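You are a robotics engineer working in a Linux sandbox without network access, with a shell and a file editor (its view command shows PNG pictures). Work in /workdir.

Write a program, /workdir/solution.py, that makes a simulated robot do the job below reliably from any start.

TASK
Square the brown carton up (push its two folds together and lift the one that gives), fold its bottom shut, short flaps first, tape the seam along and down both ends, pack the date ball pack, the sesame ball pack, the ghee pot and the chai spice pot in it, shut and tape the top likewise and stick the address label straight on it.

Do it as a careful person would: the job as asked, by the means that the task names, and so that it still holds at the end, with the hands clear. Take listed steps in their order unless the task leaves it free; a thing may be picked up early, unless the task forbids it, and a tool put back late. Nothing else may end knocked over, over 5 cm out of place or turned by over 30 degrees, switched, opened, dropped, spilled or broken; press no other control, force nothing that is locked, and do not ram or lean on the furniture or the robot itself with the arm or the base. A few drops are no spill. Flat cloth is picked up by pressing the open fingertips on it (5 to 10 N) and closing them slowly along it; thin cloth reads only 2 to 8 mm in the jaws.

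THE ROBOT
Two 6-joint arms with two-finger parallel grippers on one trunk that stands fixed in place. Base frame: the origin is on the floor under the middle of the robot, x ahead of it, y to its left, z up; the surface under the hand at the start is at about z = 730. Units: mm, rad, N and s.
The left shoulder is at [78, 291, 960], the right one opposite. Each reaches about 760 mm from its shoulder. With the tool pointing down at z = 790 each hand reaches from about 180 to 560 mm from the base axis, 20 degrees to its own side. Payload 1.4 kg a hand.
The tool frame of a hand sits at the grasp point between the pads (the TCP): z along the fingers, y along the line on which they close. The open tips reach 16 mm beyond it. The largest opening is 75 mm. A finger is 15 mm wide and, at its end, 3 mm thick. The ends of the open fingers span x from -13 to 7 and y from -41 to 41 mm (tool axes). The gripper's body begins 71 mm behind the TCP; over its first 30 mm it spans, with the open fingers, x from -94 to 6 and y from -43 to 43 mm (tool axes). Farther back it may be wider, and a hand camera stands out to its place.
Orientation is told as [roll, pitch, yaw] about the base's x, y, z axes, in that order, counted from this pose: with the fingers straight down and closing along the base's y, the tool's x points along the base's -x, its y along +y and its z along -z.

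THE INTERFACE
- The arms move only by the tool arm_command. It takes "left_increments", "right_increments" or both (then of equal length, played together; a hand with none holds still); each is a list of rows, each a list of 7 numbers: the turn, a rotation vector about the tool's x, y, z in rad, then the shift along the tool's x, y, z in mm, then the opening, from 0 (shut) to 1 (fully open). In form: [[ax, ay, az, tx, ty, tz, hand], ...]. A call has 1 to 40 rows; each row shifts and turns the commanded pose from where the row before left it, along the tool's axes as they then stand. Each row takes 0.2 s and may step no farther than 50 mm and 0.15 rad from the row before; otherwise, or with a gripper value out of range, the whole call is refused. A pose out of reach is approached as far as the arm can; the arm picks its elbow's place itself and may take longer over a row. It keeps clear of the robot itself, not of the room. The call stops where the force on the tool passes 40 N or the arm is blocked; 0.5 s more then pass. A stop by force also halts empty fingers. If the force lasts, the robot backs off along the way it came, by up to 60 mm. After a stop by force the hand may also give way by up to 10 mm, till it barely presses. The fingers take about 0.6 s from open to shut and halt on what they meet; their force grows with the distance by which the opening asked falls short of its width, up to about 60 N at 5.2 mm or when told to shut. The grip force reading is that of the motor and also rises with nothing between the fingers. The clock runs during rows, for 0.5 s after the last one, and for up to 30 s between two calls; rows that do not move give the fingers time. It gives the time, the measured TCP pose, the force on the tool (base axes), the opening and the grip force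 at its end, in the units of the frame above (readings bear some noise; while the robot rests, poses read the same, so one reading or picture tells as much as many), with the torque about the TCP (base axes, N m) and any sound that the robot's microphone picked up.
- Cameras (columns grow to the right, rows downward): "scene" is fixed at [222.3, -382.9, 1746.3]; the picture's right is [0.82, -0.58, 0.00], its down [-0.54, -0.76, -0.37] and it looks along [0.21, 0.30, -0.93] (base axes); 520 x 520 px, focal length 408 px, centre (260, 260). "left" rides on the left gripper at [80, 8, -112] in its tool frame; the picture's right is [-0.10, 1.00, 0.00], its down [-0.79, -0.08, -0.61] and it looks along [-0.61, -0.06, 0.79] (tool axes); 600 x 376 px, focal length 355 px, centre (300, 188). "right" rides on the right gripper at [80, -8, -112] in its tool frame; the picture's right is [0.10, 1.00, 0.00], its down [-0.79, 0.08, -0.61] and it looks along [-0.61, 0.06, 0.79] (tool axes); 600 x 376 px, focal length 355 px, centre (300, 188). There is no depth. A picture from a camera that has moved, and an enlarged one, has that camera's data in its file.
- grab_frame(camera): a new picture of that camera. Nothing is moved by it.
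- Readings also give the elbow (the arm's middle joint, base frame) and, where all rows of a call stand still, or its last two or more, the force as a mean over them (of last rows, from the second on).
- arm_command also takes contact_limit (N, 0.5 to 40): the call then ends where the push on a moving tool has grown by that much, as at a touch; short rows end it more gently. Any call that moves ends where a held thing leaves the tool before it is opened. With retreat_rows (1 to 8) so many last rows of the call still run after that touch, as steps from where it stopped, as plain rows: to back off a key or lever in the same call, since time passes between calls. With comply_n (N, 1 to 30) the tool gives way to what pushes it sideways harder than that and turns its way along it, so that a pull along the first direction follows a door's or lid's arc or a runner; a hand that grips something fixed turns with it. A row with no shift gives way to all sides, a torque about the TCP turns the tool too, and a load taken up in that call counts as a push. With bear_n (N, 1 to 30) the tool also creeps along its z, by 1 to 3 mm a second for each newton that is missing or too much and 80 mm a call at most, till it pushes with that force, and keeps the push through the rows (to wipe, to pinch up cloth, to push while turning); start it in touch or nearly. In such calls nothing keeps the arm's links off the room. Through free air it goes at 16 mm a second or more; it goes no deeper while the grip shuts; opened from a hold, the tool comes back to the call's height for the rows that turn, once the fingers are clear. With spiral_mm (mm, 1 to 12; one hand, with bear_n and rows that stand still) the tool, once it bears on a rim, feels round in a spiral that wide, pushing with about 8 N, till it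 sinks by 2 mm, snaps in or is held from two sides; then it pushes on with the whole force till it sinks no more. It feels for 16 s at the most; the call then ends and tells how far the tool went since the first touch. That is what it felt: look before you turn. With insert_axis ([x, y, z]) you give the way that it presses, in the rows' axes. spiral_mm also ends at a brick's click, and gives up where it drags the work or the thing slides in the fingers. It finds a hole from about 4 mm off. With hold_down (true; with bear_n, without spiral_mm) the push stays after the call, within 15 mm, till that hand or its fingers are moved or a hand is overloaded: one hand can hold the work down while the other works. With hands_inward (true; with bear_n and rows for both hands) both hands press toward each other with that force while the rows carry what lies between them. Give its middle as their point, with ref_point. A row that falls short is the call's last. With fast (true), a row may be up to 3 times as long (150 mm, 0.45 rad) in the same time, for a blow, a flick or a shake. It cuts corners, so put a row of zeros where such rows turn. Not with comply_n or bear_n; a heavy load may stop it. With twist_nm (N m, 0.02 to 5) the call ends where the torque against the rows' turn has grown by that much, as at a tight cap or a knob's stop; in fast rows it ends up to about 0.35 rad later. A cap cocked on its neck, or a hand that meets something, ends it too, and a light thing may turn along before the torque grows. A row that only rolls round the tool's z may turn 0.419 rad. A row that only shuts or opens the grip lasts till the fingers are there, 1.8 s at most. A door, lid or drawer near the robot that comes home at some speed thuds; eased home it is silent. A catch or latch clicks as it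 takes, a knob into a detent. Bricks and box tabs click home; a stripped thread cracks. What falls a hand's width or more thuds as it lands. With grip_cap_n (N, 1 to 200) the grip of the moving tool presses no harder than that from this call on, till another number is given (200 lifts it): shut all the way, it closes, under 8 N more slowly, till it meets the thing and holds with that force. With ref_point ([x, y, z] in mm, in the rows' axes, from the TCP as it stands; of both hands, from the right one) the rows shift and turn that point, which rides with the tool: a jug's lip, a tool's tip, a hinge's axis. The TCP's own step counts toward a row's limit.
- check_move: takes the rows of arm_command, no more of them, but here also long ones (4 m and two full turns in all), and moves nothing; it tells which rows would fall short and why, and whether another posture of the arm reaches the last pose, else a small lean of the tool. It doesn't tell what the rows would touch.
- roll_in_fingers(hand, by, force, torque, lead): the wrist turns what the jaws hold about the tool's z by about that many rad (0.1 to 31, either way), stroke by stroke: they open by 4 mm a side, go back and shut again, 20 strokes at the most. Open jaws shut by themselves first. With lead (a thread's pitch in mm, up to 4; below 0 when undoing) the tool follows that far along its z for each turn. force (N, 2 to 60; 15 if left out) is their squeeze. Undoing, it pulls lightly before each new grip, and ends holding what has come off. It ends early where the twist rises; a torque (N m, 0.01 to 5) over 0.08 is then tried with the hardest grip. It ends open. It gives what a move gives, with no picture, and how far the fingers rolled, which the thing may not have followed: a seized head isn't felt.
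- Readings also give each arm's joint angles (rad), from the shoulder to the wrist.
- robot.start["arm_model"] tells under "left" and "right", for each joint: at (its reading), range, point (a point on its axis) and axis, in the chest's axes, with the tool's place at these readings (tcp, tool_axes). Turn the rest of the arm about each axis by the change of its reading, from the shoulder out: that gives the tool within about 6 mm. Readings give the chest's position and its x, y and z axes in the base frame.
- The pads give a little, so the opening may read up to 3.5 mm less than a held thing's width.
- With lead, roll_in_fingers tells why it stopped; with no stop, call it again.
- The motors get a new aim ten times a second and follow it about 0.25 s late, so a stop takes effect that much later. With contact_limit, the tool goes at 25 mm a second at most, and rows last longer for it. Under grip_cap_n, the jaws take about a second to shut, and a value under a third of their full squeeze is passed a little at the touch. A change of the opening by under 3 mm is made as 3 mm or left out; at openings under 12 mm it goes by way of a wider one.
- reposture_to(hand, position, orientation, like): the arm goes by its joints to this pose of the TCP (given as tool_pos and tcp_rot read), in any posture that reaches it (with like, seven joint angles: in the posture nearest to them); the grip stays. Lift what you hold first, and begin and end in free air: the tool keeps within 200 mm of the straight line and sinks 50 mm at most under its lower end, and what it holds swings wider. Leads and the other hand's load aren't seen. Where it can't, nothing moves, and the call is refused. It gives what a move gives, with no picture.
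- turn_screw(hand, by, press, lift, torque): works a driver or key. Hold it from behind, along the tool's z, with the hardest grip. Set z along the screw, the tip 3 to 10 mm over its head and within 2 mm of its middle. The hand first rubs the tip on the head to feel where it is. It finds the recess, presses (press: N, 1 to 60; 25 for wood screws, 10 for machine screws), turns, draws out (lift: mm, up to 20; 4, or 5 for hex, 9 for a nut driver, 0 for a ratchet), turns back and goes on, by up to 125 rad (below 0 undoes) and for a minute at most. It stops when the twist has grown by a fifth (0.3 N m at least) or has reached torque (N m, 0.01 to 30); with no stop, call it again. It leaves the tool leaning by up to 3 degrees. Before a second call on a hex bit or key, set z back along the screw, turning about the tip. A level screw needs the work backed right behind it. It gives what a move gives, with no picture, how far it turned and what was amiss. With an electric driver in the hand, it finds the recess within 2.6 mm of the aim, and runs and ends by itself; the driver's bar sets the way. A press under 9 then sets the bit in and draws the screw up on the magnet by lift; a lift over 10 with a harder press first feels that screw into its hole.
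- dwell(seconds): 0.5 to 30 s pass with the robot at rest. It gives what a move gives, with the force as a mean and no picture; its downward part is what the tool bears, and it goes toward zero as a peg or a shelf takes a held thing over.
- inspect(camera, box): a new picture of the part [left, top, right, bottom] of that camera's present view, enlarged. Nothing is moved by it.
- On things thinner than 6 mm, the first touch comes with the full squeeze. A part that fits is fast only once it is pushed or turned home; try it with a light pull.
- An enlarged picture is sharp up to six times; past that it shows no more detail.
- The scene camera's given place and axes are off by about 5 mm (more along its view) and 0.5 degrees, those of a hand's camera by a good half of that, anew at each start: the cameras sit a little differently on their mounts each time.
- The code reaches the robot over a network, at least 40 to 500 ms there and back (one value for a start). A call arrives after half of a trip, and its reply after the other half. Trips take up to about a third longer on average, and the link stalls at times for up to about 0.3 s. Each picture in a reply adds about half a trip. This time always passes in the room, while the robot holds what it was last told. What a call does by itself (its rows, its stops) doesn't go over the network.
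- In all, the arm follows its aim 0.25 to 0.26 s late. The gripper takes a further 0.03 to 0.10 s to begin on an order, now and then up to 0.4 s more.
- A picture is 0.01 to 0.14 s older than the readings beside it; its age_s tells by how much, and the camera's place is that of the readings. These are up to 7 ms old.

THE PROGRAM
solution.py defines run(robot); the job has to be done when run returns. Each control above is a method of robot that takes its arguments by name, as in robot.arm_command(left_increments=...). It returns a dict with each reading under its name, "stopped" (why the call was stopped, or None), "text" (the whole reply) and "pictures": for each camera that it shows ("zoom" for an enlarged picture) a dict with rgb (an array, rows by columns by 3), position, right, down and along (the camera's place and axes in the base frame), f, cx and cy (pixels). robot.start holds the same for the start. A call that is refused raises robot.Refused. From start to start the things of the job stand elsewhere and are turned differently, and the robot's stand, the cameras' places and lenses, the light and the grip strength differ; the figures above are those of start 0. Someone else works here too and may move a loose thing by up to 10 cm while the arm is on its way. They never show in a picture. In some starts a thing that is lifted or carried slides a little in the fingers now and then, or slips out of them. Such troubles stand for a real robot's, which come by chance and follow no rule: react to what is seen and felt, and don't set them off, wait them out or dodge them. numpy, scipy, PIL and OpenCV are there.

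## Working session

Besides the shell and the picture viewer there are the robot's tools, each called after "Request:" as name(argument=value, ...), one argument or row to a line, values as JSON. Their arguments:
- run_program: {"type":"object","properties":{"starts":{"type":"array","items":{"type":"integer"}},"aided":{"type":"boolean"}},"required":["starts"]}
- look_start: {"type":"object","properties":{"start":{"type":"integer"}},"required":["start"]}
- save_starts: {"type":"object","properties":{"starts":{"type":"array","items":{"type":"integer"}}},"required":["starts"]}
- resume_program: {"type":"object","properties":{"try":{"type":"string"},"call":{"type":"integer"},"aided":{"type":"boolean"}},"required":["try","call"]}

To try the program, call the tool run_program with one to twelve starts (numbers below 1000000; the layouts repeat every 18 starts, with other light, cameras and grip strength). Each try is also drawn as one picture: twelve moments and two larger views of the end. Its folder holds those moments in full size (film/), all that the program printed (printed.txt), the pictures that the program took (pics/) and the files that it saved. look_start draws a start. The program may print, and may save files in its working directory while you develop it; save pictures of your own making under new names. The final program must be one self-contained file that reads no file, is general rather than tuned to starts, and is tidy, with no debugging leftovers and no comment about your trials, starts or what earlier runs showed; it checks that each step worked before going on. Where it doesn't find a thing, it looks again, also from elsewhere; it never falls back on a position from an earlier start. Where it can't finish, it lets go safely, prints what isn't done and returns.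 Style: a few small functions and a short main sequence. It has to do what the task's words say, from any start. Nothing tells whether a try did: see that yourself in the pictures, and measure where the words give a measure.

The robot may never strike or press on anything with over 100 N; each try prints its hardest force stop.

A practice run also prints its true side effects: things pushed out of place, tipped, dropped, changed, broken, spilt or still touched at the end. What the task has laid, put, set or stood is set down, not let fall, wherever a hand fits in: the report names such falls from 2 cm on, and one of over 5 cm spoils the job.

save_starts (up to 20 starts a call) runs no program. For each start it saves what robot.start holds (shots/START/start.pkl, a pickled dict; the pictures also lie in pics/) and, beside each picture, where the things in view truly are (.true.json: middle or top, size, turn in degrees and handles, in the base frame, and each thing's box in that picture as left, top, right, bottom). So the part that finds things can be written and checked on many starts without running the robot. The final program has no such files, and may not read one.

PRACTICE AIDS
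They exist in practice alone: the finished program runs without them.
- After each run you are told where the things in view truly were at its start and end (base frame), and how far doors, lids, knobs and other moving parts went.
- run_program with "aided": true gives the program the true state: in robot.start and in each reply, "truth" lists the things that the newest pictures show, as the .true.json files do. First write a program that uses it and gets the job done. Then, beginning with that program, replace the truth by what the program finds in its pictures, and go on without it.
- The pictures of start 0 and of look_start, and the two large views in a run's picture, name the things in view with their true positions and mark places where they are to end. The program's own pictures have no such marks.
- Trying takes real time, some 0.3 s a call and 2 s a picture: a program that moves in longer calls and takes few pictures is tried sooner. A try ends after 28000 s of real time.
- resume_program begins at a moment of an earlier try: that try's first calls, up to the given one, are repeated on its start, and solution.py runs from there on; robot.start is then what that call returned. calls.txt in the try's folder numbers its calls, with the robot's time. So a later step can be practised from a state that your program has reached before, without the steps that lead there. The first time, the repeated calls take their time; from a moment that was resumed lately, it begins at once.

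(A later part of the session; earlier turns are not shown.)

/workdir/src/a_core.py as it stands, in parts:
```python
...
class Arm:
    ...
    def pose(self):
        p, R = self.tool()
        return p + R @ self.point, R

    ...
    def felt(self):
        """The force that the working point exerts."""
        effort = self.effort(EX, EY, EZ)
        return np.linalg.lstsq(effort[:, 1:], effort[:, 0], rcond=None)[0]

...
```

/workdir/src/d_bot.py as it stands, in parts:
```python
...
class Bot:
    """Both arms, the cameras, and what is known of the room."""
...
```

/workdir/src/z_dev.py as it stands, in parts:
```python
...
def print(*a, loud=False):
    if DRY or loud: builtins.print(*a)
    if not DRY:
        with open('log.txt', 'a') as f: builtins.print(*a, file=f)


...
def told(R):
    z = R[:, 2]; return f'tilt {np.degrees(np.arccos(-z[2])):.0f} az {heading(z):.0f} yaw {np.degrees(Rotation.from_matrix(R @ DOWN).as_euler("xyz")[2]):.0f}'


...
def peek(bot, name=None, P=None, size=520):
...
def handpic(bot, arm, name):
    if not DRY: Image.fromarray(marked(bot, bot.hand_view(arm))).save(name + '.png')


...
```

View /workdir/v/a.png

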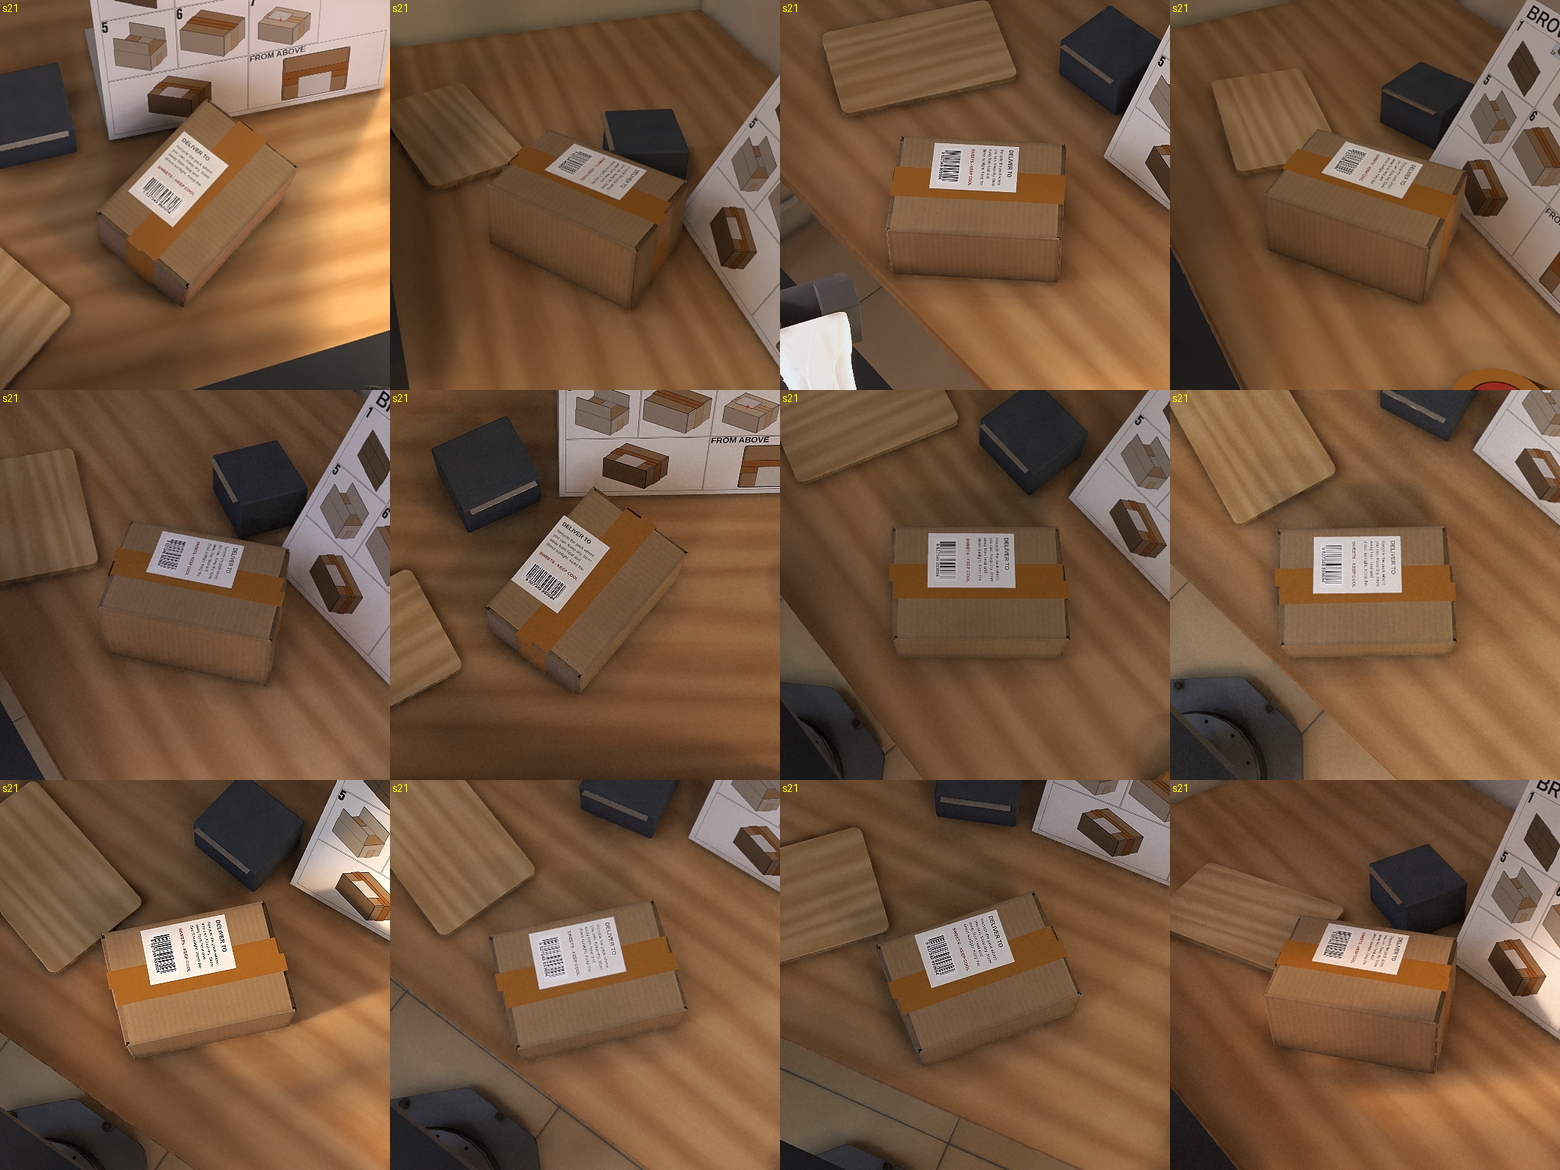

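```bash
cd /workdir; cat src/[a-k]_*.py > solution.py; python3 -m py_compile solution.py && wc solution.py; python3 -m pyflakes solution.py 2>&1 | head -20; grep -n "truth\|pickle\|open(\|DEBUG\|dbg\|start 0\|trial" solution.py | head -20; cat src/k_main.py
```

```text
 2013 12804 96324 solution.py
python3.13: No module named pyflakes
1195:def push_open(bot, higher):
1228:        push_open(bot, (-.5, -2, 1, -.5, -3, 2.5)[bot.tries])


# ---------------------------------------------------------------- the job

def attempt(bot, what, step):
    """Do a step, over again if its checks fail. False if it cannot be done."""
    for bot.tries in range(6):
        try:
            if bot.tries:
                withdraw(bot)
            step(bot)
            return True
        except Failed as trouble:
            print(f'Trouble while trying to {what}: {trouble}')
    with contextlib.suppress(Failed):
        withdraw(bot)
    return False


STEPS = (
    ('find the things', survey),
    ('make room beside the carton', clear_gun),
    ('square the carton up', square),
    ('lay the tape gun ready', turn_gun),
    ('find room for the carton', choose_spots),
    ('lay the carton ready', lay_ready),
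    ('crease the left short flap', lambda bot: crease_short_flap(bot, 1)),
    ('crease the right short flap', lambda bot: crease_short_flap(bot, -1)),
    ('stand the carton bottom up', stand),
    ('fold the bottom shut', fold_shut),
    ('tape the bottom', tape_seam),
    ('turn the carton over', turn_over),
    ('pack the date ball pack', lambda bot: pack(bot, 'date ball pack')),
    ('pack the sesame ball pack', lambda bot: pack(bot, 'sesame ball pack')),
    ('draw the packs clear of the flaps', pull_packs),
    ('pack the ghee pot', lambda bot: pack(bot, 'ghee pot')),
    ('pack the chai spice pot', lambda bot: pack(bot, 'chai spice pot')),
    ('fold the top shut', fold_shut),
    ('tape the top', tape_seam),
    ('put the tape gun back', lambda bot: move_gun(bot, bot.gun_home)),
    ('stick the label on', stick_label),
    ('get the label straight', check_label),
)


def run(robot):
    bot = Bot(robot)
    for done, (what, step) in enumerate(STEPS):
        if not attempt(bot, what, step):
            print('Not done:', '; '.join(what for what, _ in STEPS[done:]))
            return
    print('The carton is packed, taped and labelled.')
```

```bash
cd /workdir; cat src/i_pack.py
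```

```text
# ---------------------------------------------------------------- packing

FLOOR = -44


def count_in(bot, thing, floor):
    """Count a thing among the carton's contents if it was let go between its walls."""
    carton = bot.carton
    x, y, _ = (thing.centre - carton.centre) @ carton.axes
    if abs(x) < WALLS[0] and abs(y) < WALLS[1]:
        carton.contents.append(box((x, y, floor + thing.size[2] / 2), thing.size, carton.axes.T @ thing.axes))
        del bot.things[thing.name]


def ground_under(bot, thing):
    """What has been dropped may lie beside the board."""
    board = bot.things['board']
    return TABLE + board.size[2] * (abs((thing.centre - board.centre) @ board.axes) < board.size / 2)[:2].all()


def stow_ways(bot, thing, at, turn, xs, y, floor, yaws):
    """Down between the flaps, leaning as the hand needs room; at the end the thing is almost level."""
    carton, ways = bot.carton, []
    length, width, height = thing.size
    boxes = bot.boxes('carton', 'table', thing.name) + carton.boxes()[:-4]
    for h in (130 - floor + 15, 110 - floor * .75, 75 - floor * .5, 40 - floor * .25, 25, 0):
        free = h / 160
        leans = np.linspace(-1, 1, 5)
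        x, dy, lean, pitch, yaw = grid(xs, (0, -y * free / 2), leans * (13 + 12 * free), leans * (450 / length + 4 + 22 * free), yaws)
        axes = carton.axes @ Rx(lean) @ Ry(pitch) @ Rz(yaw)
        low = abs(axes[:, 2]) @ thing.size / 2
        centres = carton.centre + np.column_stack([x, y + dy, floor + low + h]) @ carton.axes.T
        ways.append(dict(p=centres + axes @ at, turns=axes @ turn, boxes=boxes, grip=(width + 3) / 75,
                         cost=(low - height / 2) / (4 if h == 0 else 40)))
    return ways


def plan_packing(bot, thing, side, floor):
    """The hold that serves both to take a thing and to stow it."""
    left, plans = bot.left, []
    length, width, height = thing.size
    round_ = length == width
    left.use(np.zeros(3))
    for tilt in ((0, 15, 30, 42) if round_ else (25, 32, 39, 46)):
        turn = Ry(-tilt) @ DOWN
        at = np.array([0 if round_ else length / 2 - 14, 0, height / 2 - 25]) - turn @ TIP * [not round_, 0, 1]
        way, lean, skew = grid(range(0, 360, 15), [0], [0]) if round_ else grid((0, 180), range(-24, 25, 8), range(-16, 17, 8))
        axes = thing.axes @ Rz(way)
        take = [dict(p=thing.centre + axes @ at + h * (axes @ Rx(lean))[..., 2], turns=axes @ Rx(lean) @ Rz(skew) @ turn,
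                     cost=abs(lean) / 8 + abs(skew) / 4, grip=(width + 20) / 75, boxes=bot.boxes(thing.name, 'board')) for h in (60, 0)]
        cost = orient(left, take, steady=50)
        for way in take:
            way['grip'] = min(way['grip'] + .45 * abs(way['R'][2, 1]) + .08 * bot.tries, 1)
        left.hold(thing, at, turn)
        stow = stow_ways(bot, thing, at, turn, (0, 20, 40) if round_ else (-22, -12, 0), 32 * side, floor,
                         range(0, 360, 20) if round_ else (176, 180, 184))
        plans.append((cost + orient(left, stow), take, stow, (at, turn)))
        left.empty()
    return min(plans, key=lambda plan: plan[0])[1:]


def pack(bot, name):
    """The packs go side by side on the floor, the pots on them."""
    left, number, chosen = bot.left, GOODS.index(name), {}
    floor = FLOOR + 38 * (number > 1)
    if name in bot.things:
        count_in(bot, bot.things[name], floor)
    if name not in bot.things:
        return
    bring(bot, bot.bay)
    thing = bot.things[name]
    width = thing.size[1]

    def plan():
        if bot.tries:
            thing.pose = np.r_[thing.pose[:2], ground_under(bot, thing) + thing.size[2] / 2, thing.pose[3]]
        take, chosen['stow'], chosen['hold'] = plan_packing(bot, thing, (1, -1)[number % 2], floor)
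        return {left: take}
    bot.follow({left: approach(bot, thing, plan)[left][1:]}, 1.5, 12)
    stow = chosen['stow']
    grasp(bot, left, thing, *chosen['hold'], width, 18)
    bot.travel(left, stow[0]['p'], stow[0]['R'])
    bot.follow({left: [dict(way, grip=0) for way in stow]}, 2.5, 12)
    if left.pose()[0][2] > left.goal[0][2] + 12:
        raise Failed(f'the {name} does not go down')
    count_in(bot, bot.note_release(left), floor)
    bot.jaws(left, width + 12)
    bot.follow({left: [dict(p=way['p'], R=way['R']) for way in stow[-2::-1]]}, 5, 12)


def pull_packs(bot):
    """Draw both packs toward the left end, where the hand had no room for them, so that the right flap can fold in."""
    bring(bot, bot.bay)
    carton, left = bot.carton, bot.left
    left.use(TIP)
    tilt, yaw = grid(range(30, 60, 4), (176, 180, 184))
    boxes = bot.boxes('carton', 'table') + carton.boxes()[2:-4]
    stops = ((-90, 150), (-95, 100), (-99, 50), (-101, 5), (-101, -24), (-84, -24), (-68, -24), (-76, -20), (-80, 20), (-85, 80), (-85, 150))
    ways = [dict(p=carton.at(x - (0, 4, -3, 7, 2, -6)[bot.tries] * (x < -90), 0, z), grip=56 / 75, boxes=boxes) for x, z in stops]
    orient(left, ways, carton.axes @ Rz(yaw) @ Ry(-tilt) @ DOWN)
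    bot.start({left: ways})
    bot.follow({left: ways[1:]}, 2.5, 12)
    carton.contents = [box((8, 32 * side, FLOOR + 19), 2 * half) for side, (_, half, _) in zip((1, -1), carton.contents)]
```

```bash
cd /workdir; ls runs | tail -15; d=$(ls -d runs/*419* | tail -1); echo $d; grep -n -i "step 1[2-7]\|blocked\|stopped\|Trouble" $d/log.txt | head -40; cat src/d_bot.py
```

```text
119_start428
119_start429
119_start430
120_start415
120_start417
120_start419
120_start420
120_start421
120_start422
120_start424
120_start426
120_start427
120_start428
120_start429
120_start430
runs/120_start419
28:Trouble while trying to square the carton up: the fold slips from the fingers
116:  !! 710 stopped in row 2 (left hand): the arm was blocked (hand on something outside); the commanded pose is now the measured one


# ---------------------------------------------------------------- motion

class Bot:
    """Both arms, the cameras, and what is known of the room."""

    def __init__(self, robot):
        self.robot, self.scene, self.scene_error = robot, robot.start['pictures']['scene'], np.zeros(6)
        self.arms = self.left, self.right = Arm('left', robot.start), Arm('right', robot.start)
        self.room = {'table': box((500, 0, TABLE - 100), (900, 2000, 200)), 'stand': box((0, 0, 790), (320, 920, 200)),
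                     'guard': box((0, 0, 760), (352, 920, 200)),
                     'wall': box((500, max(440, self.left.goal[0][1] + 60) + 100, 1000), (1500, 200, 1000))}
        self.gains = {camera: white_balance(picture) for camera, picture in robot.start['pictures'].items()}
        self.things, self.heard, self.tries = {}, [], 0

    @property
    def carton(self):
        return self.things['carton']

    def boxes(self, *but):
        return [b for name, b in self.room.items() if name not in but] \
            + [b for name, thing in self.things.items() if name not in but for b in thing.boxes()]

    def other(self, arm):
        other = self.right if arm is self.left else self.left
        return other.room(*other.goal, other.force)

    def move(self, plans, step=25, **options):
        """Play waypoints (p, R, force, grip; what is left out stays) on one or both arms. False if stopped."""
        rows = {arm: [] for arm in plans}
        if not plans:
            return True
        for ways in zip(*plans.values()):
            ends = [(way.get('p', arm.goal[0]), way.get('R', arm.goal[1]), way.get('force', arm.force) * np.ones(3))
                    for arm, way in zip(plans, ways)]
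            count = max(row_count(arm, end, step) for arm, end in zip(plans, ends))
            for arm, way, end in zip(plans, ways, ends):
                arm.grip = way.get('grip', arm.grip)
                rows[arm] += make_rows(arm, end, count)
            for arm in plans:
                rows[arm] += [[0] * 6 + [arm.grip]] * (max(map(len, rows.values())) - len(rows[arm]))
        for i in range(0, len(rows[arm]), 40):
            try:
                reply = self.robot.arm_command(**{arm.hand + '_increments': rows[arm][i:i + 40] for arm in plans}, **options)
            except self.robot.Refused as refusal:
                for arm in plans:
                    arm.restart()
                    self.command_anew(arm)
                raise Failed(refusal)
            if not self.heed(reply, plans):
                return False
        return True

    def heed(self, reply, moved):
        """Take in a reply. A stop slackens both arms, so one that only held still takes its load up again."""
        self.heard += re.findall(r'\b(rip|snap)\b', reply['text'])
        short, slipped = reply['stopped'] or 'out of reach' in reply['text'], None
        if "robot's body" in reply['text']:
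            self.room['guard'][1][0] = min(self.room['guard'][1][0] + 3, 195)
        for arm in self.arms:
            arm.read(reply)
            if arm.load and (arm.opening < 10 or arm in moved and 'left the tool' in reply['text']):
                slipped = self.note_release(arm)
            if short and arm in moved:
                arm.restart()
            if reply['stopped'] or short and arm in moved:
                self.command_anew(arm)
        if slipped:
            raise Failed(f'the {slipped.name} has slipped from the fingers')
        if reply['stopped']:
            self.move({arm: [{}] for arm in self.arms if arm not in moved}, 12)
        return not short

    def command_anew(self, arm):
        """A move cut short leaves the robot's command at a pose that it does not tell; give it a known one."""
        p, R = arm.command = arm.aim(*arm.pose(), np.zeros(3))
        try:
            arm.read(self.robot.reposture_to(hand=arm.hand, position=p.tolist(), like=np.insert(arm.q, 2, 0).tolist(),
                                             orientation=Rotation.from_matrix(R @ DOWN).as_euler('xyz').tolist()))
        except self.robot.Refused:
            arm.command = arm.reading

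    def note_release(self, arm):
        """What the hand held now lies under it."""
        thing, (at, turn), (tcp, R) = arm.load, arm.grasp, arm.tool()
        axes = R @ turn.T
        thing.pose = np.r_[(tcp - axes @ at)[:2], thing.pose[2], heading(axes[:, 0])]
        self.things[thing.name] = thing
        arm.empty()
        return thing

    def go(self, arm, step=25, **way):
        return self.move({arm: [way]}, step)

    def jaws(self, arm, opening, force=200):
        """Open or shut, and wait till the fingers stand still."""
        for _ in range(6):
            before = arm.opening
            self.move({arm: [dict(grip=opening / 75), {}]}, grip_cap_n=force)
            if abs(arm.opening - before) < .6:
                break

    def settle(self, *arms, times=2):
        """Work off what the soft joints lag behind their goal."""
        for _ in range(times):
            for arm in arms:
                arm.correct()
            self.move({arm: [{}] for arm in arms})

    def follow(self, plans, within=3.5, step=8, most=28):
        """Go through waypoints one at a time, making up for the load. A hand that bears on something does so less after a stop."""
        for ways in zip(*plans.values()):
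            for _ in range(4):
                moved = self.move({arm: [way] for arm, way in zip(plans, ways)}, step)
                lag = max([arm.correct(way.get('bear', np.zeros(3))) for arm, way in zip(plans, ways)]) if moved else np.inf
                if lag < within:
                    break
                if not moved:
                    ways = [dict(way, force=.82 * way['force']) if 'bear' in way else way for way in ways]
            if lag > most:
                raise HeldUp('a hand is held up')

    def relax(self, *arms):
        for arm in arms:
            arm.trim = np.zeros(6)
        self.move({arm: [dict(force=0)] for arm in arms}, 12)

    def travel(self, arm, p, R, grip=None):
        """Go through free air, around everything known."""
        arm.trim, arm.force = np.zeros(6), np.zeros(3)
        arm.grip = arm.grip if grip is None else grip
        for berth in (25, 60, 100):
            if self.move({arm: route(arm, p, R, self.boxes(), self.other(arm) + [0, 0, 0, berth])}, 40):
                return
        raise HeldUp(f'the {arm.hand} arm is held up')

    def start(self, plans):
        """Bring each arm to the first of its waypoints."""
        for arm, (way, *_) in plans.items():
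            self.travel(arm, way['p'], way['R'], way.get('grip'))
        self.settle(*plans)

    def park(self, *arms):
        """Swing outward, clear of the table and of the scene camera's view."""
        for arm in arms or self.arms:
            arm.use(TIP)
            turn = Rz(6 if arm.side > 0 else -112)
            p = shoulder(arm.side) + turn @ [245, 0, 10]
            if norm(p - arm.goal[0]) > 10:
                self.travel(arm, p, turn @ DOWN)

    def scene_camera(self, picture):
        return picture['position'] + self.scene_error[:3], rot(self.scene_error[3:]) @ camera_axes(picture)

    def balls(self):
        return np.vstack([arm.balls(*arm.pose(), arm.opening / 75) for arm in self.arms])

    def hand_view(self, arm):
        picture = self.robot.grab_frame(camera=arm.hand)['pictures'][arm.hand]
        return View(picture, *arm.camera(*arm.tool()), self.gains[arm.hand], self.balls())

    def scene_view(self, points, around=0, covered=()):
        """The part of the scene camera's view that holds these points and so many mm around them."""
        whole = View(self.scene, *self.scene_camera(self.scene))
        pixels, size = whole.project(points), len(whole.free)
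        side = np.clip(np.ptp(pixels, axis=0).max() + 2 * around * whole.scale(points.mean(0)), size / 6, size)
        corner = np.clip((pixels.min(0) + pixels.max(0) - side) / 2, 0, size - side)
        picture = self.robot.inspect(camera='scene', box=np.int32([*corner, *(corner + side)]).tolist())['pictures']['zoom']
        return View(picture, *self.scene_camera(picture), self.gains['scene'], self.balls(), covered)


def row_count(arm, end, step):
    p, R = arm.aim(*end)
    return int(max(norm(p - arm.command[0]) / step, norm(end[0] - arm.goal[0]) / step,
                   norm(rotvec(arm.command[1].T @ R)) / .12)) + 1


def make_rows(arm, end, count):
    """Increments that take the arm evenly from its goal and force to new ones."""
    (p0, R0), f0, (p1, R1, f1) = arm.goal, arm.force, end
    aim = arm.aim(p0, R0, f0)
    shift, turn, rows = arm.command[0] - aim[0], rotvec(arm.command[1] @ aim[1].T), []
    for k in np.arange(1, count + 1) / count:
        p, R = arm.aim(p0 + k * (p1 - p0), R0 @ rot(k * rotvec(R0.T @ R1)), f0 + k * (f1 - f0))
        p, R = p + (1 - k) * shift, rot((1 - k) * turn) @ R
        last, axes = arm.command
        parts = int(max(norm(p - last) / 48, norm(rotvec(axes.T @ R)) / .145)) + 1
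        part = rotvec(axes.T @ R) / parts
        rows += [[*part, *(axes @ rot(i * part)).T @ (p - last) / parts, arm.grip] for i in range(parts)]
        arm.command = p, R
    arm.goal, arm.force = (p1, R1), f1
    return np.array(rows).tolist()
```

```bash
cd /workdir; sed -n 95,150p runs/120_start419/log.txt | cut -c1-260; echo ------; sed -n 80,125p runs/120_start421/log.txt | cut -c1-260; grep -n "^ *7[01][0-9]\b" runs/120_start419/calls.txt | cut -c1-200
```

```text
  T 608 s11 c[ 451 -101  782] d[4 5 0] r[0 0 2] w87.4 up[0 ? ? 1] dn[? ? ? ?]
  see 609 carton sure 2.8 [456 -98 782 134] moved [-2  2  0  0]
  T 609  c[ 451 -101  782] d[2 5 0] r[0 0 2] w87.4 up[0 ? ? 1] dn[? ? ? ?]
  see 614 date b sure 2.4 [ 676  162  761 -116] moved [0 0 0 0] true-seen [-9 -5  0] 0
  grip 622 49.2 tilt 52 az 36 yaw 66 e [ 2.8 -0.9  0.1]
#12 pack the date ball pack @608 t1334 cpu 5 m 0.09 s -8l[ 481 -160  865] g 25 <<<
  T 648 s12 c[ 451 -103  782] d[0 7 0] r[0 0 1] w87.4 up[0 0 0 1] dn[? 90 90 90]
       date  [-18  34 -26] y-7 t0
  see 650 carton sure 2.7 [ 457 -101  782  134] moved [ 1 -2  0  0]
  T 650  c[ 451 -102  782] d[3 4 0] r[0 0 2] w87.4 up[0 ? ? 1] dn[? ? ? ?]
       date  [-19  35 -26] y-7 t0
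  see 655 sesame sure 2.2 [596 198 761  66] moved [-4  0  0  1] true-seen [-8 -4  0] 0
  grip 661 41.8 tilt 33 az 53 yaw 70 e [ 1.1  0.1 -0.8]
#13 pack the sesame ball pack @648 t1396 cpu 5 m 0.13 s -4l[ 519 -129  810] g 20 
  T 690 s13 c[ 448 -103  782] d[4 8 0] r[0 0 3] w87.4 up[0 -1 0 1] dn[? 90 90 90]
       date  [-18  33 -26] y-7 t0
       sesam [-33 -31 -26] y-5 t3
  see 692 carton sure 2.5 [ 454 -100  782  134] moved [-3  0  0  0]
  T 692  c[ 448 -102  782] d[3 5 0] r[0 0 2] w87.4 up[0 ? ? 1] dn[? ? ? ?]
       date  [-19  34 -26] y-7 t0
       sesam [-34 -31 -26] y-5 t3
  !! 710 stopped in row 2 (left hand): the arm was blocked (hand on something outside); the commanded pose is now the measured one
#14 draw the packs clear of the flaps @690 t1450 cpu 2 m 0.14 s -9l[ 501 -150  758] g 21 <<<
  T 731 s14 c[ 448 -102  782] d[3 5 0] r[0 0 4] w87.4 up[0 -1 0 1] dn[? 90 90 90]
       date  [ -6  32 -26] y-6 t0
       sesam [-32 -32 -26] y-4 t0
  see 733 carton sure 2.5 [454 -99 782 135] moved [0 2 0 1]
  T 733  c[ 448 -101  782] d[3 5 0] r[0 0 2] w87.4 up[0 ? ? 1] dn[? ? ? ?]
       date  [ -7  33 -26] y-6 t0
       sesam [-33 -31 -26] y-4 t0
  see 738 ghee p sure 3.6 [532 280 763   0] moved [-1  0  0  0] true-seen [-9 -5  0] -25
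  grip 746 49.1 tilt 0 az 0 yaw 90 e [-0.4 -1.1 -1.8]
#15 pack the ghee pot @731 t1503 cpu 4 m 0.14 s 7 g 23 
  T 767 s15 c[ 449 -102  782] d[2 6 0] r[0 0 2] w87.4 up[0 -1 0 1] dn[90 ? 90 90]
       date  [ -6  33 -26] y-6 t0
       sesam [-32 -32 -26] y-4 t1
       ghee  [-2 34 14] y-17 t0
  see 769 carton sure 2.5 [ 455 -100  782  136] moved [ 0 -1  0  1]
  T 769  c[ 448 -101  782] d[4 5 0] r[0 0 2] w87.4 up[0 ? ? 1] dn[? ? ? ?]
       date  [ -7  33 -26] y-6 t0
       sesam [-33 -31 -26] y-4 t1
       ghee  [-3 35 14] y-17 t0
  see 774 chai s sure 4.2 [538 218 761   0] moved [44 18  0  0] true-seen [-10  -5   0] -27
  see 779 chai s sure 3.6 [538 220 761   0] moved [0 2 0 0] true-seen [-10  -7   0] -27
  grip 785 49.0 tilt 15 az -15 yaw -15 e [-1.   0.2 -3.1]
#16 pack the chai spice pot @767 t1558 cpu 6 m 0.14 s -0l[447 -49 809] g 30 
  T 807 s16 c[ 449 -102  782] d[3 6 0] r[0 0 2] w87.4 up[0 -1 0 1] dn[90 ? 90 90]
       date  [ -6  33 -26] y-6 t0
       sesam [-32 -33 -26] y-4 t3
       ghee  [-2 34 14] y-17 t0
       chai  [ 71 -35 -20] y-22 t90
  see 809 carton sure 2.5 [ 454 -100  782  136] moved [0 0 0 0]
  T 809  c[ 448 -101  782] d[4 5 0] r[0 0 2] w87.4 up[0 ? ? 1] dn[? ? ? ?]
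       date  [ -7  33 -26] y-6 t0
       sesam [-33 -32 -26] y-4 t3
       ghee  [-3 35 14] y-17 t0
------
  tape  R-125,-47 R-125,-36 R-125,-10 R-97,9 R-82,9 R-42,9 R-19,8 RR11,9 R42,8 RR65,9 RR98,9 R127,-16 R127,-29 R128,-51 S220,-9
#10 tape the bottom @409 t1170 cpu 30 m 0.10 s 1 g 25 
  T 536 s10 c[436 -96 856] d[6 6 0] r[0 0 0] w87.5 up[90 ? ? 90] dn[1 ? ? ?]
  see 543 carton sure 1.7 [441 -92 856 135] moved [-3  4  0  2]
  T 543  c[436 -94 856] d[1 5 0] r[ 0  0 -2] w87.5 up[1 -0 ? ?] dn[90 93 90 90]
  see 564 carton sure 2.6 [454 -82 782 139] moved [ 4 18  0  3] best 0 92.5 of [301, 172, 138, 152]
  T 564  c[449 -85 782] d[2 5 0] r[0 0 0] w87.4 up[1 ? ? 1] dn[90 ? ? ?]
#11 turn the carton over @536 t1252 cpu 28 m 0.10 s 4 g 20 
  T 565 s11 c[449 -85 782] d[2 5 0] r[0 0 0] w87.4 up[1 ? ? 1] dn[90 ? ? ?]
  see 566 carton sure 2.7 [454 -82 782 139] moved [0 0 0 0]
  T 566  c[449 -85 782] d[2 5 0] r[0 0 0] w87.4 up[1 ? ? 1] dn[90 ? ? ?]
  see 571 date b sure 2.2 [324 132 761 -19] moved [-1  2  0 -1] true-seen [-4 -6  0] 0
  grip 577 41.5 tilt 39 az -19 yaw -19 e [-0.7 -0.  -1.6]
#12 pack the date ball pack @565 t1305 cpu 5 m 0.18 s -4l[ 480 -148  764] g 33 
  T 599 s12 c[446 -90 782] d[ 1 11  0] r[0 0 0] w87.4 up[1 -0 1 1] dn[? 90 90 90]
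       date  [-20  31 -26] y0 t0
  see 601 carton sure 2.4 [450 -88 782 138] moved [-4 -5  0 -1]
  T 601  c[446 -89 782] d[2 3 0] r[0 0 0] w87.4 up[1 ? ? 1] dn[90 ? ? ?]
       date  [-21  32 -26] y0 t0
  see 606 sesame sure 2.3 [350 210 761 -19] moved [-1  1  0  0] true-seen [-3 -2  0] -0
  grip 610 41.5 tilt 39 az -19 yaw -19 e [-0.2 -1.1 -1.9]
#13 pack the sesame ball pack @599 t1356 cpu 5 m 0.17 s -2l[ 518 -106  793] g 27 
  T 632 s13 c[446 -90 782] d[1 5 0] r[0 0 1] w87.4 up[1 -0 1 1] dn[? 90 90 90]
       date  [-22  37 -26] y-1 t0
       sesam [-23 -31 -26] y4 t0
  see 634 carton sure 2.3 [450 -87 782 138] moved [0 0 0 0]
  T 634  c[446 -89 782] d[2 4 0] r[0 0 0] w87.4 up[1 ? ? 1] dn[90 ? ? ?]
       date  [-23  39 -26] y-1 t0
       sesam [-23 -29 -26] y4 t0
#14 draw the packs clear of the flaps @632 t1402 cpu 2 m 0.17 s -6l[ 526 -154  758] g 20 <<<
  T 666 s14 c[440 -86 782] d[9 7 0] r[0 0 2] w87.4 up[1 -2 1 1] dn[? 90 90 90]
       date  [ 39  27 -26] y0 t0
       sesam [ 33 -40 -26] y3 t3
  see 668 carton sure 2.4 [446 -83 782 138] moved [-5  4  0  0]
  T 668  c[440 -84 782] d[3 5 0] r[0 0 1] w87.4 up[1 ? ? 1] dn[90 ? ? ?]
       date  [ 38  29 -26] y0 t0
       sesam [ 33 -38 -26] y3 t3
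  see 673 ghee p sure 3.7 [424 285 763   0] moved [0 0 0 0] true-seen [-4 -2  0] -19
  grip 680 49.3 tilt nan az 0 yaw -75 e [-0.1 -0.9 -0.5]
#15 pack the ghee pot @666 t1453 cpu 4 m 0.17 s 7 g 25 
  T 698 s15 c[440 -86 782] d[2 6 0] r[0 0 1] w87.4 up[1 -2 1 1] dn[90 ? 90 ?]
       date  [ 38  28 -26] y0 t3
       sesam [ 34 -39 -26] y3 t3
       ghee  [19 34 13] y44 t3
  see 700 carton sure 2.3 [444 -82 782 139] moved [-1  1  0  1]
  T 700  c[440 -84 782] d[2 5 0] r[0 0 0] w87.4 up[1 ? ? 1] dn[90 ? ? ?]
700:700 1414.7 s arm_command
701:701 1415.7 s arm_command
702:702 1417.2 s arm_command
703:703 1418.1 s arm_command
704:704 1419.0 s arm_command
705:705 1420.3 s arm_command
706:706 1421.5 s arm_command
707:707 1422.5 s arm_command
708:708 1423.6 s arm_command
709:709 1424.7 s arm_command
710:710 1426.3 s arm_command
711:711 1427.2 s reposture_to
712:712 1428.1 s reposture_to
713:713 1428.9 s arm_command
714:714 1430.4 s arm_command
715:715 1431.6 s arm_command
716:716 1432.9 s arm_command
717:717 1434.0 s arm_command
718:718 1435.1 s arm_command
719:719 1436.0 s arm_command
```

```bash
cd /workdir; cp solution.py final_v1.py; cat r.sh; cat src/z_dev.py | head -120; grep -n "pack'" src/*.py | head; grep -n "WALLS" src/c_things.py src/a_core.py | head -4
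```

```text
#!/bin/bash
# r.sh run first last [verbose] [extra-file]: resume from a step
cd /workdir; d=$(basename $(ls -d runs/$1* | head -1))
{ echo; echo; [ -n "$5" ] && cat $5; echo "def run(robot):"; echo "    global VERBOSE"; echo "    VERBOSE = ${4:-1}"; echo "    steps(robot, 0, $3, '$d/ck$2.pkl', before=globals().get('before'))"; } > exp.py; ./mk.sh
python3 - <<E
import pickletools,pickle,sys,types
class U(pickle.Unpickler):
    def find_class(s,m,n): return type(n,(),{}) if m=='sol' else super().find_class(m,n)
print('$d', U(open('runs/$d/ck$2.pkl','rb')).load()[1])
E


# ================================================================ development harness
import sys, types, pickle, time, traceback, glob, json
from PIL import Image
np.set_printoptions(precision=1, suppress=True, linewidth=200)
DRY, VERBOSE, MOST_TRIES = False, 1, 4
LOG = {'m': 9, 's': 999}
import builtins


def print(*a, loud=False):
    if DRY or loud: builtins.print(*a)
    if not DRY:
        with open('log.txt', 'a') as f: builtins.print(*a, file=f)


class Proxy:
    def __init__(s, robot):
        s.robot, s.start, s.n, s.Refused, s.truth, s.last = robot, robot.start, 0, robot.Refused, robot.start.get('truth'), robot.start
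        s.known = {t['name']: t for t in s.truth or []}

    def __getattr__(s, name):
        def call(**k):
            try:
                r = getattr(s.robot, name)(**k); s.n += 1
            except s.Refused as e:
                s.n += 1; print('  !!', s.n, 'REFUSED', name, str(e)[:150]); raise
            if r.get('pictures'):
                s.truth = r.get('truth'); s.known.update({t['name']: t for t in s.truth or []})
            if name in ('arm_command', 'reposture_to'):
                s.last = r
                for l in r['text'].split('\n'):
                    if l and not l.startswith(('clock', 'left_', 'right_', 'chest', 'left joints', 'right joints', 'stops so far')) and not re.fullmatch('heard: [ripsna, ]*', l.strip()):
                        print('  !!', s.n, l[:150])
            return r
        return call


def register():
    m = types.ModuleType('sol'); m.__dict__.update(globals()); sys.modules['sol'] = m
    mine = Bot.__module__
    for v in list(globals().values()):
        if isinstance(v, type) and v.__module__ == mine: v.__module__ = 'sol'


def keep(bot, k):
    d = {k: v for k, v in bot.__dict__.items() if k not in ('robot', 'views')}
    pickle.dump((d, bot.robot.n, int(str(k).split('_')[0])), open(f'ck{k}.pkl', 'wb'))


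def restore(robot, f):
    bot = Bot.__new__(Bot); d, n, k = pickle.load(open('/workdir/runs/' + f, 'rb'))
    bot.__dict__.update(d); bot.robot = Proxy(robot); bot.robot.n = n
    return bot, k


def told(R):
    z = R[:, 2]; return f'tilt {np.degrees(np.arccos(-z[2])):.0f} az {heading(z):.0f} yaw {np.degrees(Rotation.from_matrix(R @ DOWN).as_euler("xyz")[2]):.0f}'


def show(bot, *arms, tag=''):
    for a in arms:
        p, R = a.pose(); print('   ', bot.robot.n, tag, a.hand[0], p, 'e', p - a.goal[0], np.degrees(rotvec(R @ a.goal[1].T)), 'F', a.felt(), 'o', a.opening)


def report(arm, ways):
    for w in ways:
        print('   ', arm.hand[0], w['p'], told(w['R']), f"m {arm.margin(w['p'], w['R'], w.get('force', np.zeros(3))):.2f} s {arm.slack(**w):.0f}")


def marked(bot, v):
    im = np.ascontiguousarray(v.picture['rgb']).copy()
    for a in bot.arms:
        tcp, R = a.tool()
        for s in (1, -1):
            P = tcp + np.array([(x, s * (a.opening / 2 + y), z) for x, y, z in ((5, 7, -8), (3, 3, 16), (-9, 3, 16), (-32, 7, -8))]) @ R.T
            if ((P - v.position) @ v.axes[:, 2]).min() > 20: cv2.polylines(im, [np.int32(v.project(P) * 16)], False, (0, 255, 255), 1, cv2.LINE_AA, 4)
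    return im


def peek(bot, name=None, P=None, size=520):
    if DRY: return
    P = np.array(P if P is not None else bot.carton.centre + 30 * EZ if 'carton' in bot.things else (450, -150, 800), float)
    v = View(bot.scene, *bot.scene_camera(bot.scene)); (x, y), k = v.project(P), size / 2 * v.scale(P)
    p = bot.robot.inspect(camera='scene', box=[int(max(0, x - k)), int(max(0, y - k)), int(min(520, x + k)), int(min(520, y + k))])['pictures']['zoom']
    if name: Image.fromarray(marked(bot, View(p, *bot.scene_camera(p)))).save(name + '.png')
    state(bot, name or '')


def handpic(bot, arm, name):
    if not DRY: Image.fromarray(marked(bot, bot.hand_view(arm))).save(name + '.png')


def true_carton(bot):
    c = bot.carton; T = {t['name'][13:]: t for t in bot.robot.truth or [] if t['name'].startswith('brown carton')}
    A, B, F = [], [], []
    for w, (kind, side) in dict(front=(1, -1), back=(1, 1), left=(0, -1), right=(0, 1)).items():
        for e, end in dict(bottom=-1, top=1).items():
            t = T.get(f'{w} {e} flap')
            if t: A.append(np.eye(3)[kind] * side * WALLS[kind] + end * HINGES[kind] * EZ); B.append(t['pivot']); F.append((A[-1], t['now']))
        t = T.get(f'{w} wall' if w != 'front' else '')
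        if t: A.append(np.eye(3)[kind] * side * WALLS[kind]); B.append(t['centre'])
    if len(A) < 4 or np.linalg.svd(np.array(A) - np.mean(A, 0))[1][1] < 20: return
    A, B = np.array(A), np.array(B); best = None
    for m in (1, -1):
        R, res = Rotation.align_vectors(B - B.mean(0), (A - A.mean(0)) * [m, 1, 1])
        res += .01 * norm(B.mean(0) - R.apply(A.mean(0) * [m, 1, 1]) - c.centre)
        if best is None or res < best[0] - 1e-6: best = res, R.as_matrix(), m
    res, R, m = best; centre = B.mean(0) - R @ (A.mean(0) * [m, 1, 1])
    S = np.diag(np.sign(np.diag(R.T @ c.axes))); S[1, 1] = S[0, 0] * S[2, 2]; angles = {}
    for a, now in F:
        v = S @ (a * [m, 1, 1]); kind = int(v[1] != 0); angles[int(np.sign(v[2])), kind, int(np.sign(v[kind]))] = now
    return centre, R @ S, angles, T.get('left wall', T.get('right wall', {})).get('now')


def state(bot, tag=''):
    if DRY or not bot.robot.truth or 'carton' not in bot.things: return
    if not isinstance(bot.carton, Carton):
        print('  T', bot.robot.n, tag, [(t['name'][13:17], t.get('now', (t.get('centre'), t.get('yaw')))) for t in bot.robot.truth if t['name'] in ('brown carton', 'brown carton left wall')]); return
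src/e_look.py:211:GOODS = 'date ball pack', 'sesame ball pack', 'ghee pot', 'chai spice pot'
src/k_main.py:33:    ('pack the date ball pack', lambda bot: pack(bot, 'date ball pack')),
src/k_main.py:34:    ('pack the sesame ball pack', lambda bot: pack(bot, 'sesame ball pack')),
src/z_dev.py:127:        if t['name'].endswith(('pack', 'pot', 'address label')) and 'centre' in t:
src/c_things.py:6:WALLS = (112, 76.5)          # from the carton's middle to its end walls and to its long walls
src/c_things.py:81:        return WALLS[kind] * middle + HINGES[kind] * end * z, arc(angle, end * z, -out), arc(angle, out, end * z)
src/c_things.py:91:            walls.append(box(crease - HINGES[kind] * up, (2 * HINGES[kind], 2 * WALLS[1 - kind], 4), frame(up, out)))
```

```bash
cd /workdir; cat > x1.py <<'E'
_follow = Bot.follow
def follow(self, plans, within=3.5, step=8, most=28):
    for ways in zip(*plans.values()):
        _follow(self, {a: [w] for a, w in zip(plans, ways)}, within, step, most)
        for a in plans:
            p, R = a.pose(); c = self.carton
            print('   ', self.robot.n, 'at', (p - c.centre) @ c.axes, 'goal', (a.goal[0] - c.centre) @ c.axes, 'trim', a.trim[:3] @ c.axes, 'F', a.felt() @ c.axes, told(R), 'o', a.opening)
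        if (a.goal[0] - c.centre)[2] < 10: peek(self, f'p{self.robot.n}', size=400); handpic(self, a, f'h{self.robot.n}')
Bot.follow = follow
E
./r.sh 120_start419 14 14 1 x1.py; grep -n "pack" src/e_look.py | head
```

```text
120_start419 690
192:    """Show the leaflet, the label and the packs to the hands' cameras, and work out where the hands truly are."""
211:GOODS = 'date ball pack', 'sesame ball pack', 'ghee pot', 'chai spice pot'
218:    for thing in (leaflet(), address_label(), ball_pack(GOODS[0], 'purple'), ball_pack(GOODS[1], 'orange')):
225:    packs = np.mean([bot.things[name].centre[:2] for name in GOODS[:2]], 0)
226:    for thing, near, reach in ((flat_carton(), (420, -230), 190), (tape_gun(), (420, -550), 190), (order_board(), packs, 110),
227:                               (pot(GOODS[2], 'cream', 42, .07), packs, 230), (pot(GOODS[3], 'green', 38, .04), packs, 230)):
```

Request:
resume_program(
  try="120_start419",
  call=690,
  aided=true,
)

```text
start 419: the program ran to its end; ended at 1600 s after 145 calls; force stops 0; side effects: none; picture: runs/121_start419/film.png
truly, at the start (base frame, mm): brown carton middle [472.0, -167.0, 732.0], turned -95.0 degrees; date ball pack middle [667.0, 157.0, 761.0], turned -115.0 degrees; brown carton inside top [427.0, -162.0, 808.0], turned -95.0 degrees; sesame ball pack middle [590.0, 194.0, 761.0], turned -115.0 degrees; ghee pot middle [523.0, 275.0, 763.0], turned -115.0 degrees; chai spice pot middle [485.0, 193.0, 761.0], turned -115.0 degrees; address label middle [744.0, -23.0, 805.0], turned -88.0 degrees; brown carton left bottom flap middle [390.0, -124.0, 738.0], turned to 0.0 degrees (shut 90.0, open 0.0); brown carton front bottom flap middle [383.0, -158.0, 732.0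], turned to 0.0 degrees (shut 90.0, open 0.0); brown carton left wall middle [475.0, -132.0, 738.0], turned to 2.0 degrees (shut 90.0, open 0.0); brown carton back bottom flap middle [369.0, -307.0, 741.0], turned to 0.0 degrees (shut 90.0, open 0.0); brown carton back wall middle [458.0, -316.0, 741.0], turned to 178.0 degrees (shut 90.0, open 0.0); brown carton left top flap middle [559.0, -140.0, 738.0], turned to 0.0 degrees (shut 90.0, open 0.0); brown carton front top flap middle [560.0, -175.0, 732.0], turned to 0.0 degrees (shut 90.0, open 0.0); brown carton back top flap middle [546.0, -324.0, 741.0], turned to 0.0 degrees (shut 90.0, open 0.0); order board middle [576.0, 200.0, 736.0], turned -115.0 degrees
truly, at the end (base frame, mm): brown carton middle [485.0, -30.0, 783.0], turned -43.0 degrees; date ball pack middle [426.0, -125.0, 756.0], turned 132.0 degrees; sesame ball pack middle [481.0, -85.0, 756.0], turned 135.0 degrees; chai spice pot middle [528.0, 213.0, 761.0], turned -117.0 degrees; address label middle [744.0, -23.0, 805.0], turned -88.0 degrees; brown carton right top flap middle [518.0, -165.0, 867.0], turned to -1.4 degrees (shut 90.0, open 0.0); brown carton back top flap middle [386.0, -147.0, 871.0], turned to 0.1 degrees (shut 90.0, open 0.0); brown carton front top flap middle [484.0, -30.0, 871.0], turned to 1.1 degrees (shut 90.0, open 0.0); brown carton right wall middle [518.0, -164.0, 782.0], turned to 87.4 degrees (shut 90.0, open 0.0); brown carton back wall middle [386.0, -147.0, 782.0], turned to 92.6 degrees (shut 90.0, open 0.0); brown carton right bottom flap middle [489.0, -139.0, 736.0], turned to 89.7 degrees (shut 90.0, open 0.0); brown carton left top flap middle [352.0, -12.0, 867.0], turned to -1.3 degrees (shut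 90.0, open 0.0); brown carton back bottom flap middle [412.0, -119.0, 732.0], turned to 90.0 degrees (shut 90.0, open 0.0); brown carton left wall middle [353.0, -13.0, 782.0], turned to 87.4 degrees (shut 90.0, open 0.0); brown carton left bottom flap middle [382.0, -37.0, 736.0], turned to 89.7 degrees (shut 90.0, open 0.0); carton leaflet middle [755.0, -334.0, 863.0], turned -89.0 degrees
truly, parts that move: brown carton left bottom flap turns from 90 (shut) to 0 (open) degrees: 0 at the start, 0 to 110.5 on the way, 89.7 at the end; brown carton front bottom flap turns from 90 (shut) to 0 (open) degrees: 0 at the start, -2.4 to 90.5 on the way, 89.9 at the end; brown carton left wall turns from 90 (shut) to 0 (open) degrees: 2 at the start, 2 to 135 on the way, 87.4 at the end; brown carton back bottom flap turns from 90 (shut) to 0 (open) degrees: 0 at the start, -1.6 to 90.3 on the way, 90 at the end; brown carton back wall turns from 90 (shut) to 0 (open) degrees: 178 at the start, 45 to 178 on the way, 92.6 at the end; brown carton left top flap turns from 90 (shut) to 0 (open) degrees: 0 at the start, -1.4 to 0 on the way, -1.3 at the end; brown carton front top flap turns from 90 (shut) to 0 (open) degrees: 0 at the start, -0.9 to 7.9 on the way, 1.1 at the end; brown carton back top flap turns from 90 (shut) to 0 (open) degrees: 0 at the start, -1.5 to 7.3 on the way, 0.1 at the end
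  FAILED #14 @723 a hand is held up ['pull_packs:1864', 'follow:2313', 'follow:818']
  FAILED #14 @763 a hand is held up ['pull_packs:1864', 'follow:2313', 'follow:818']
END 15 @ 835
```

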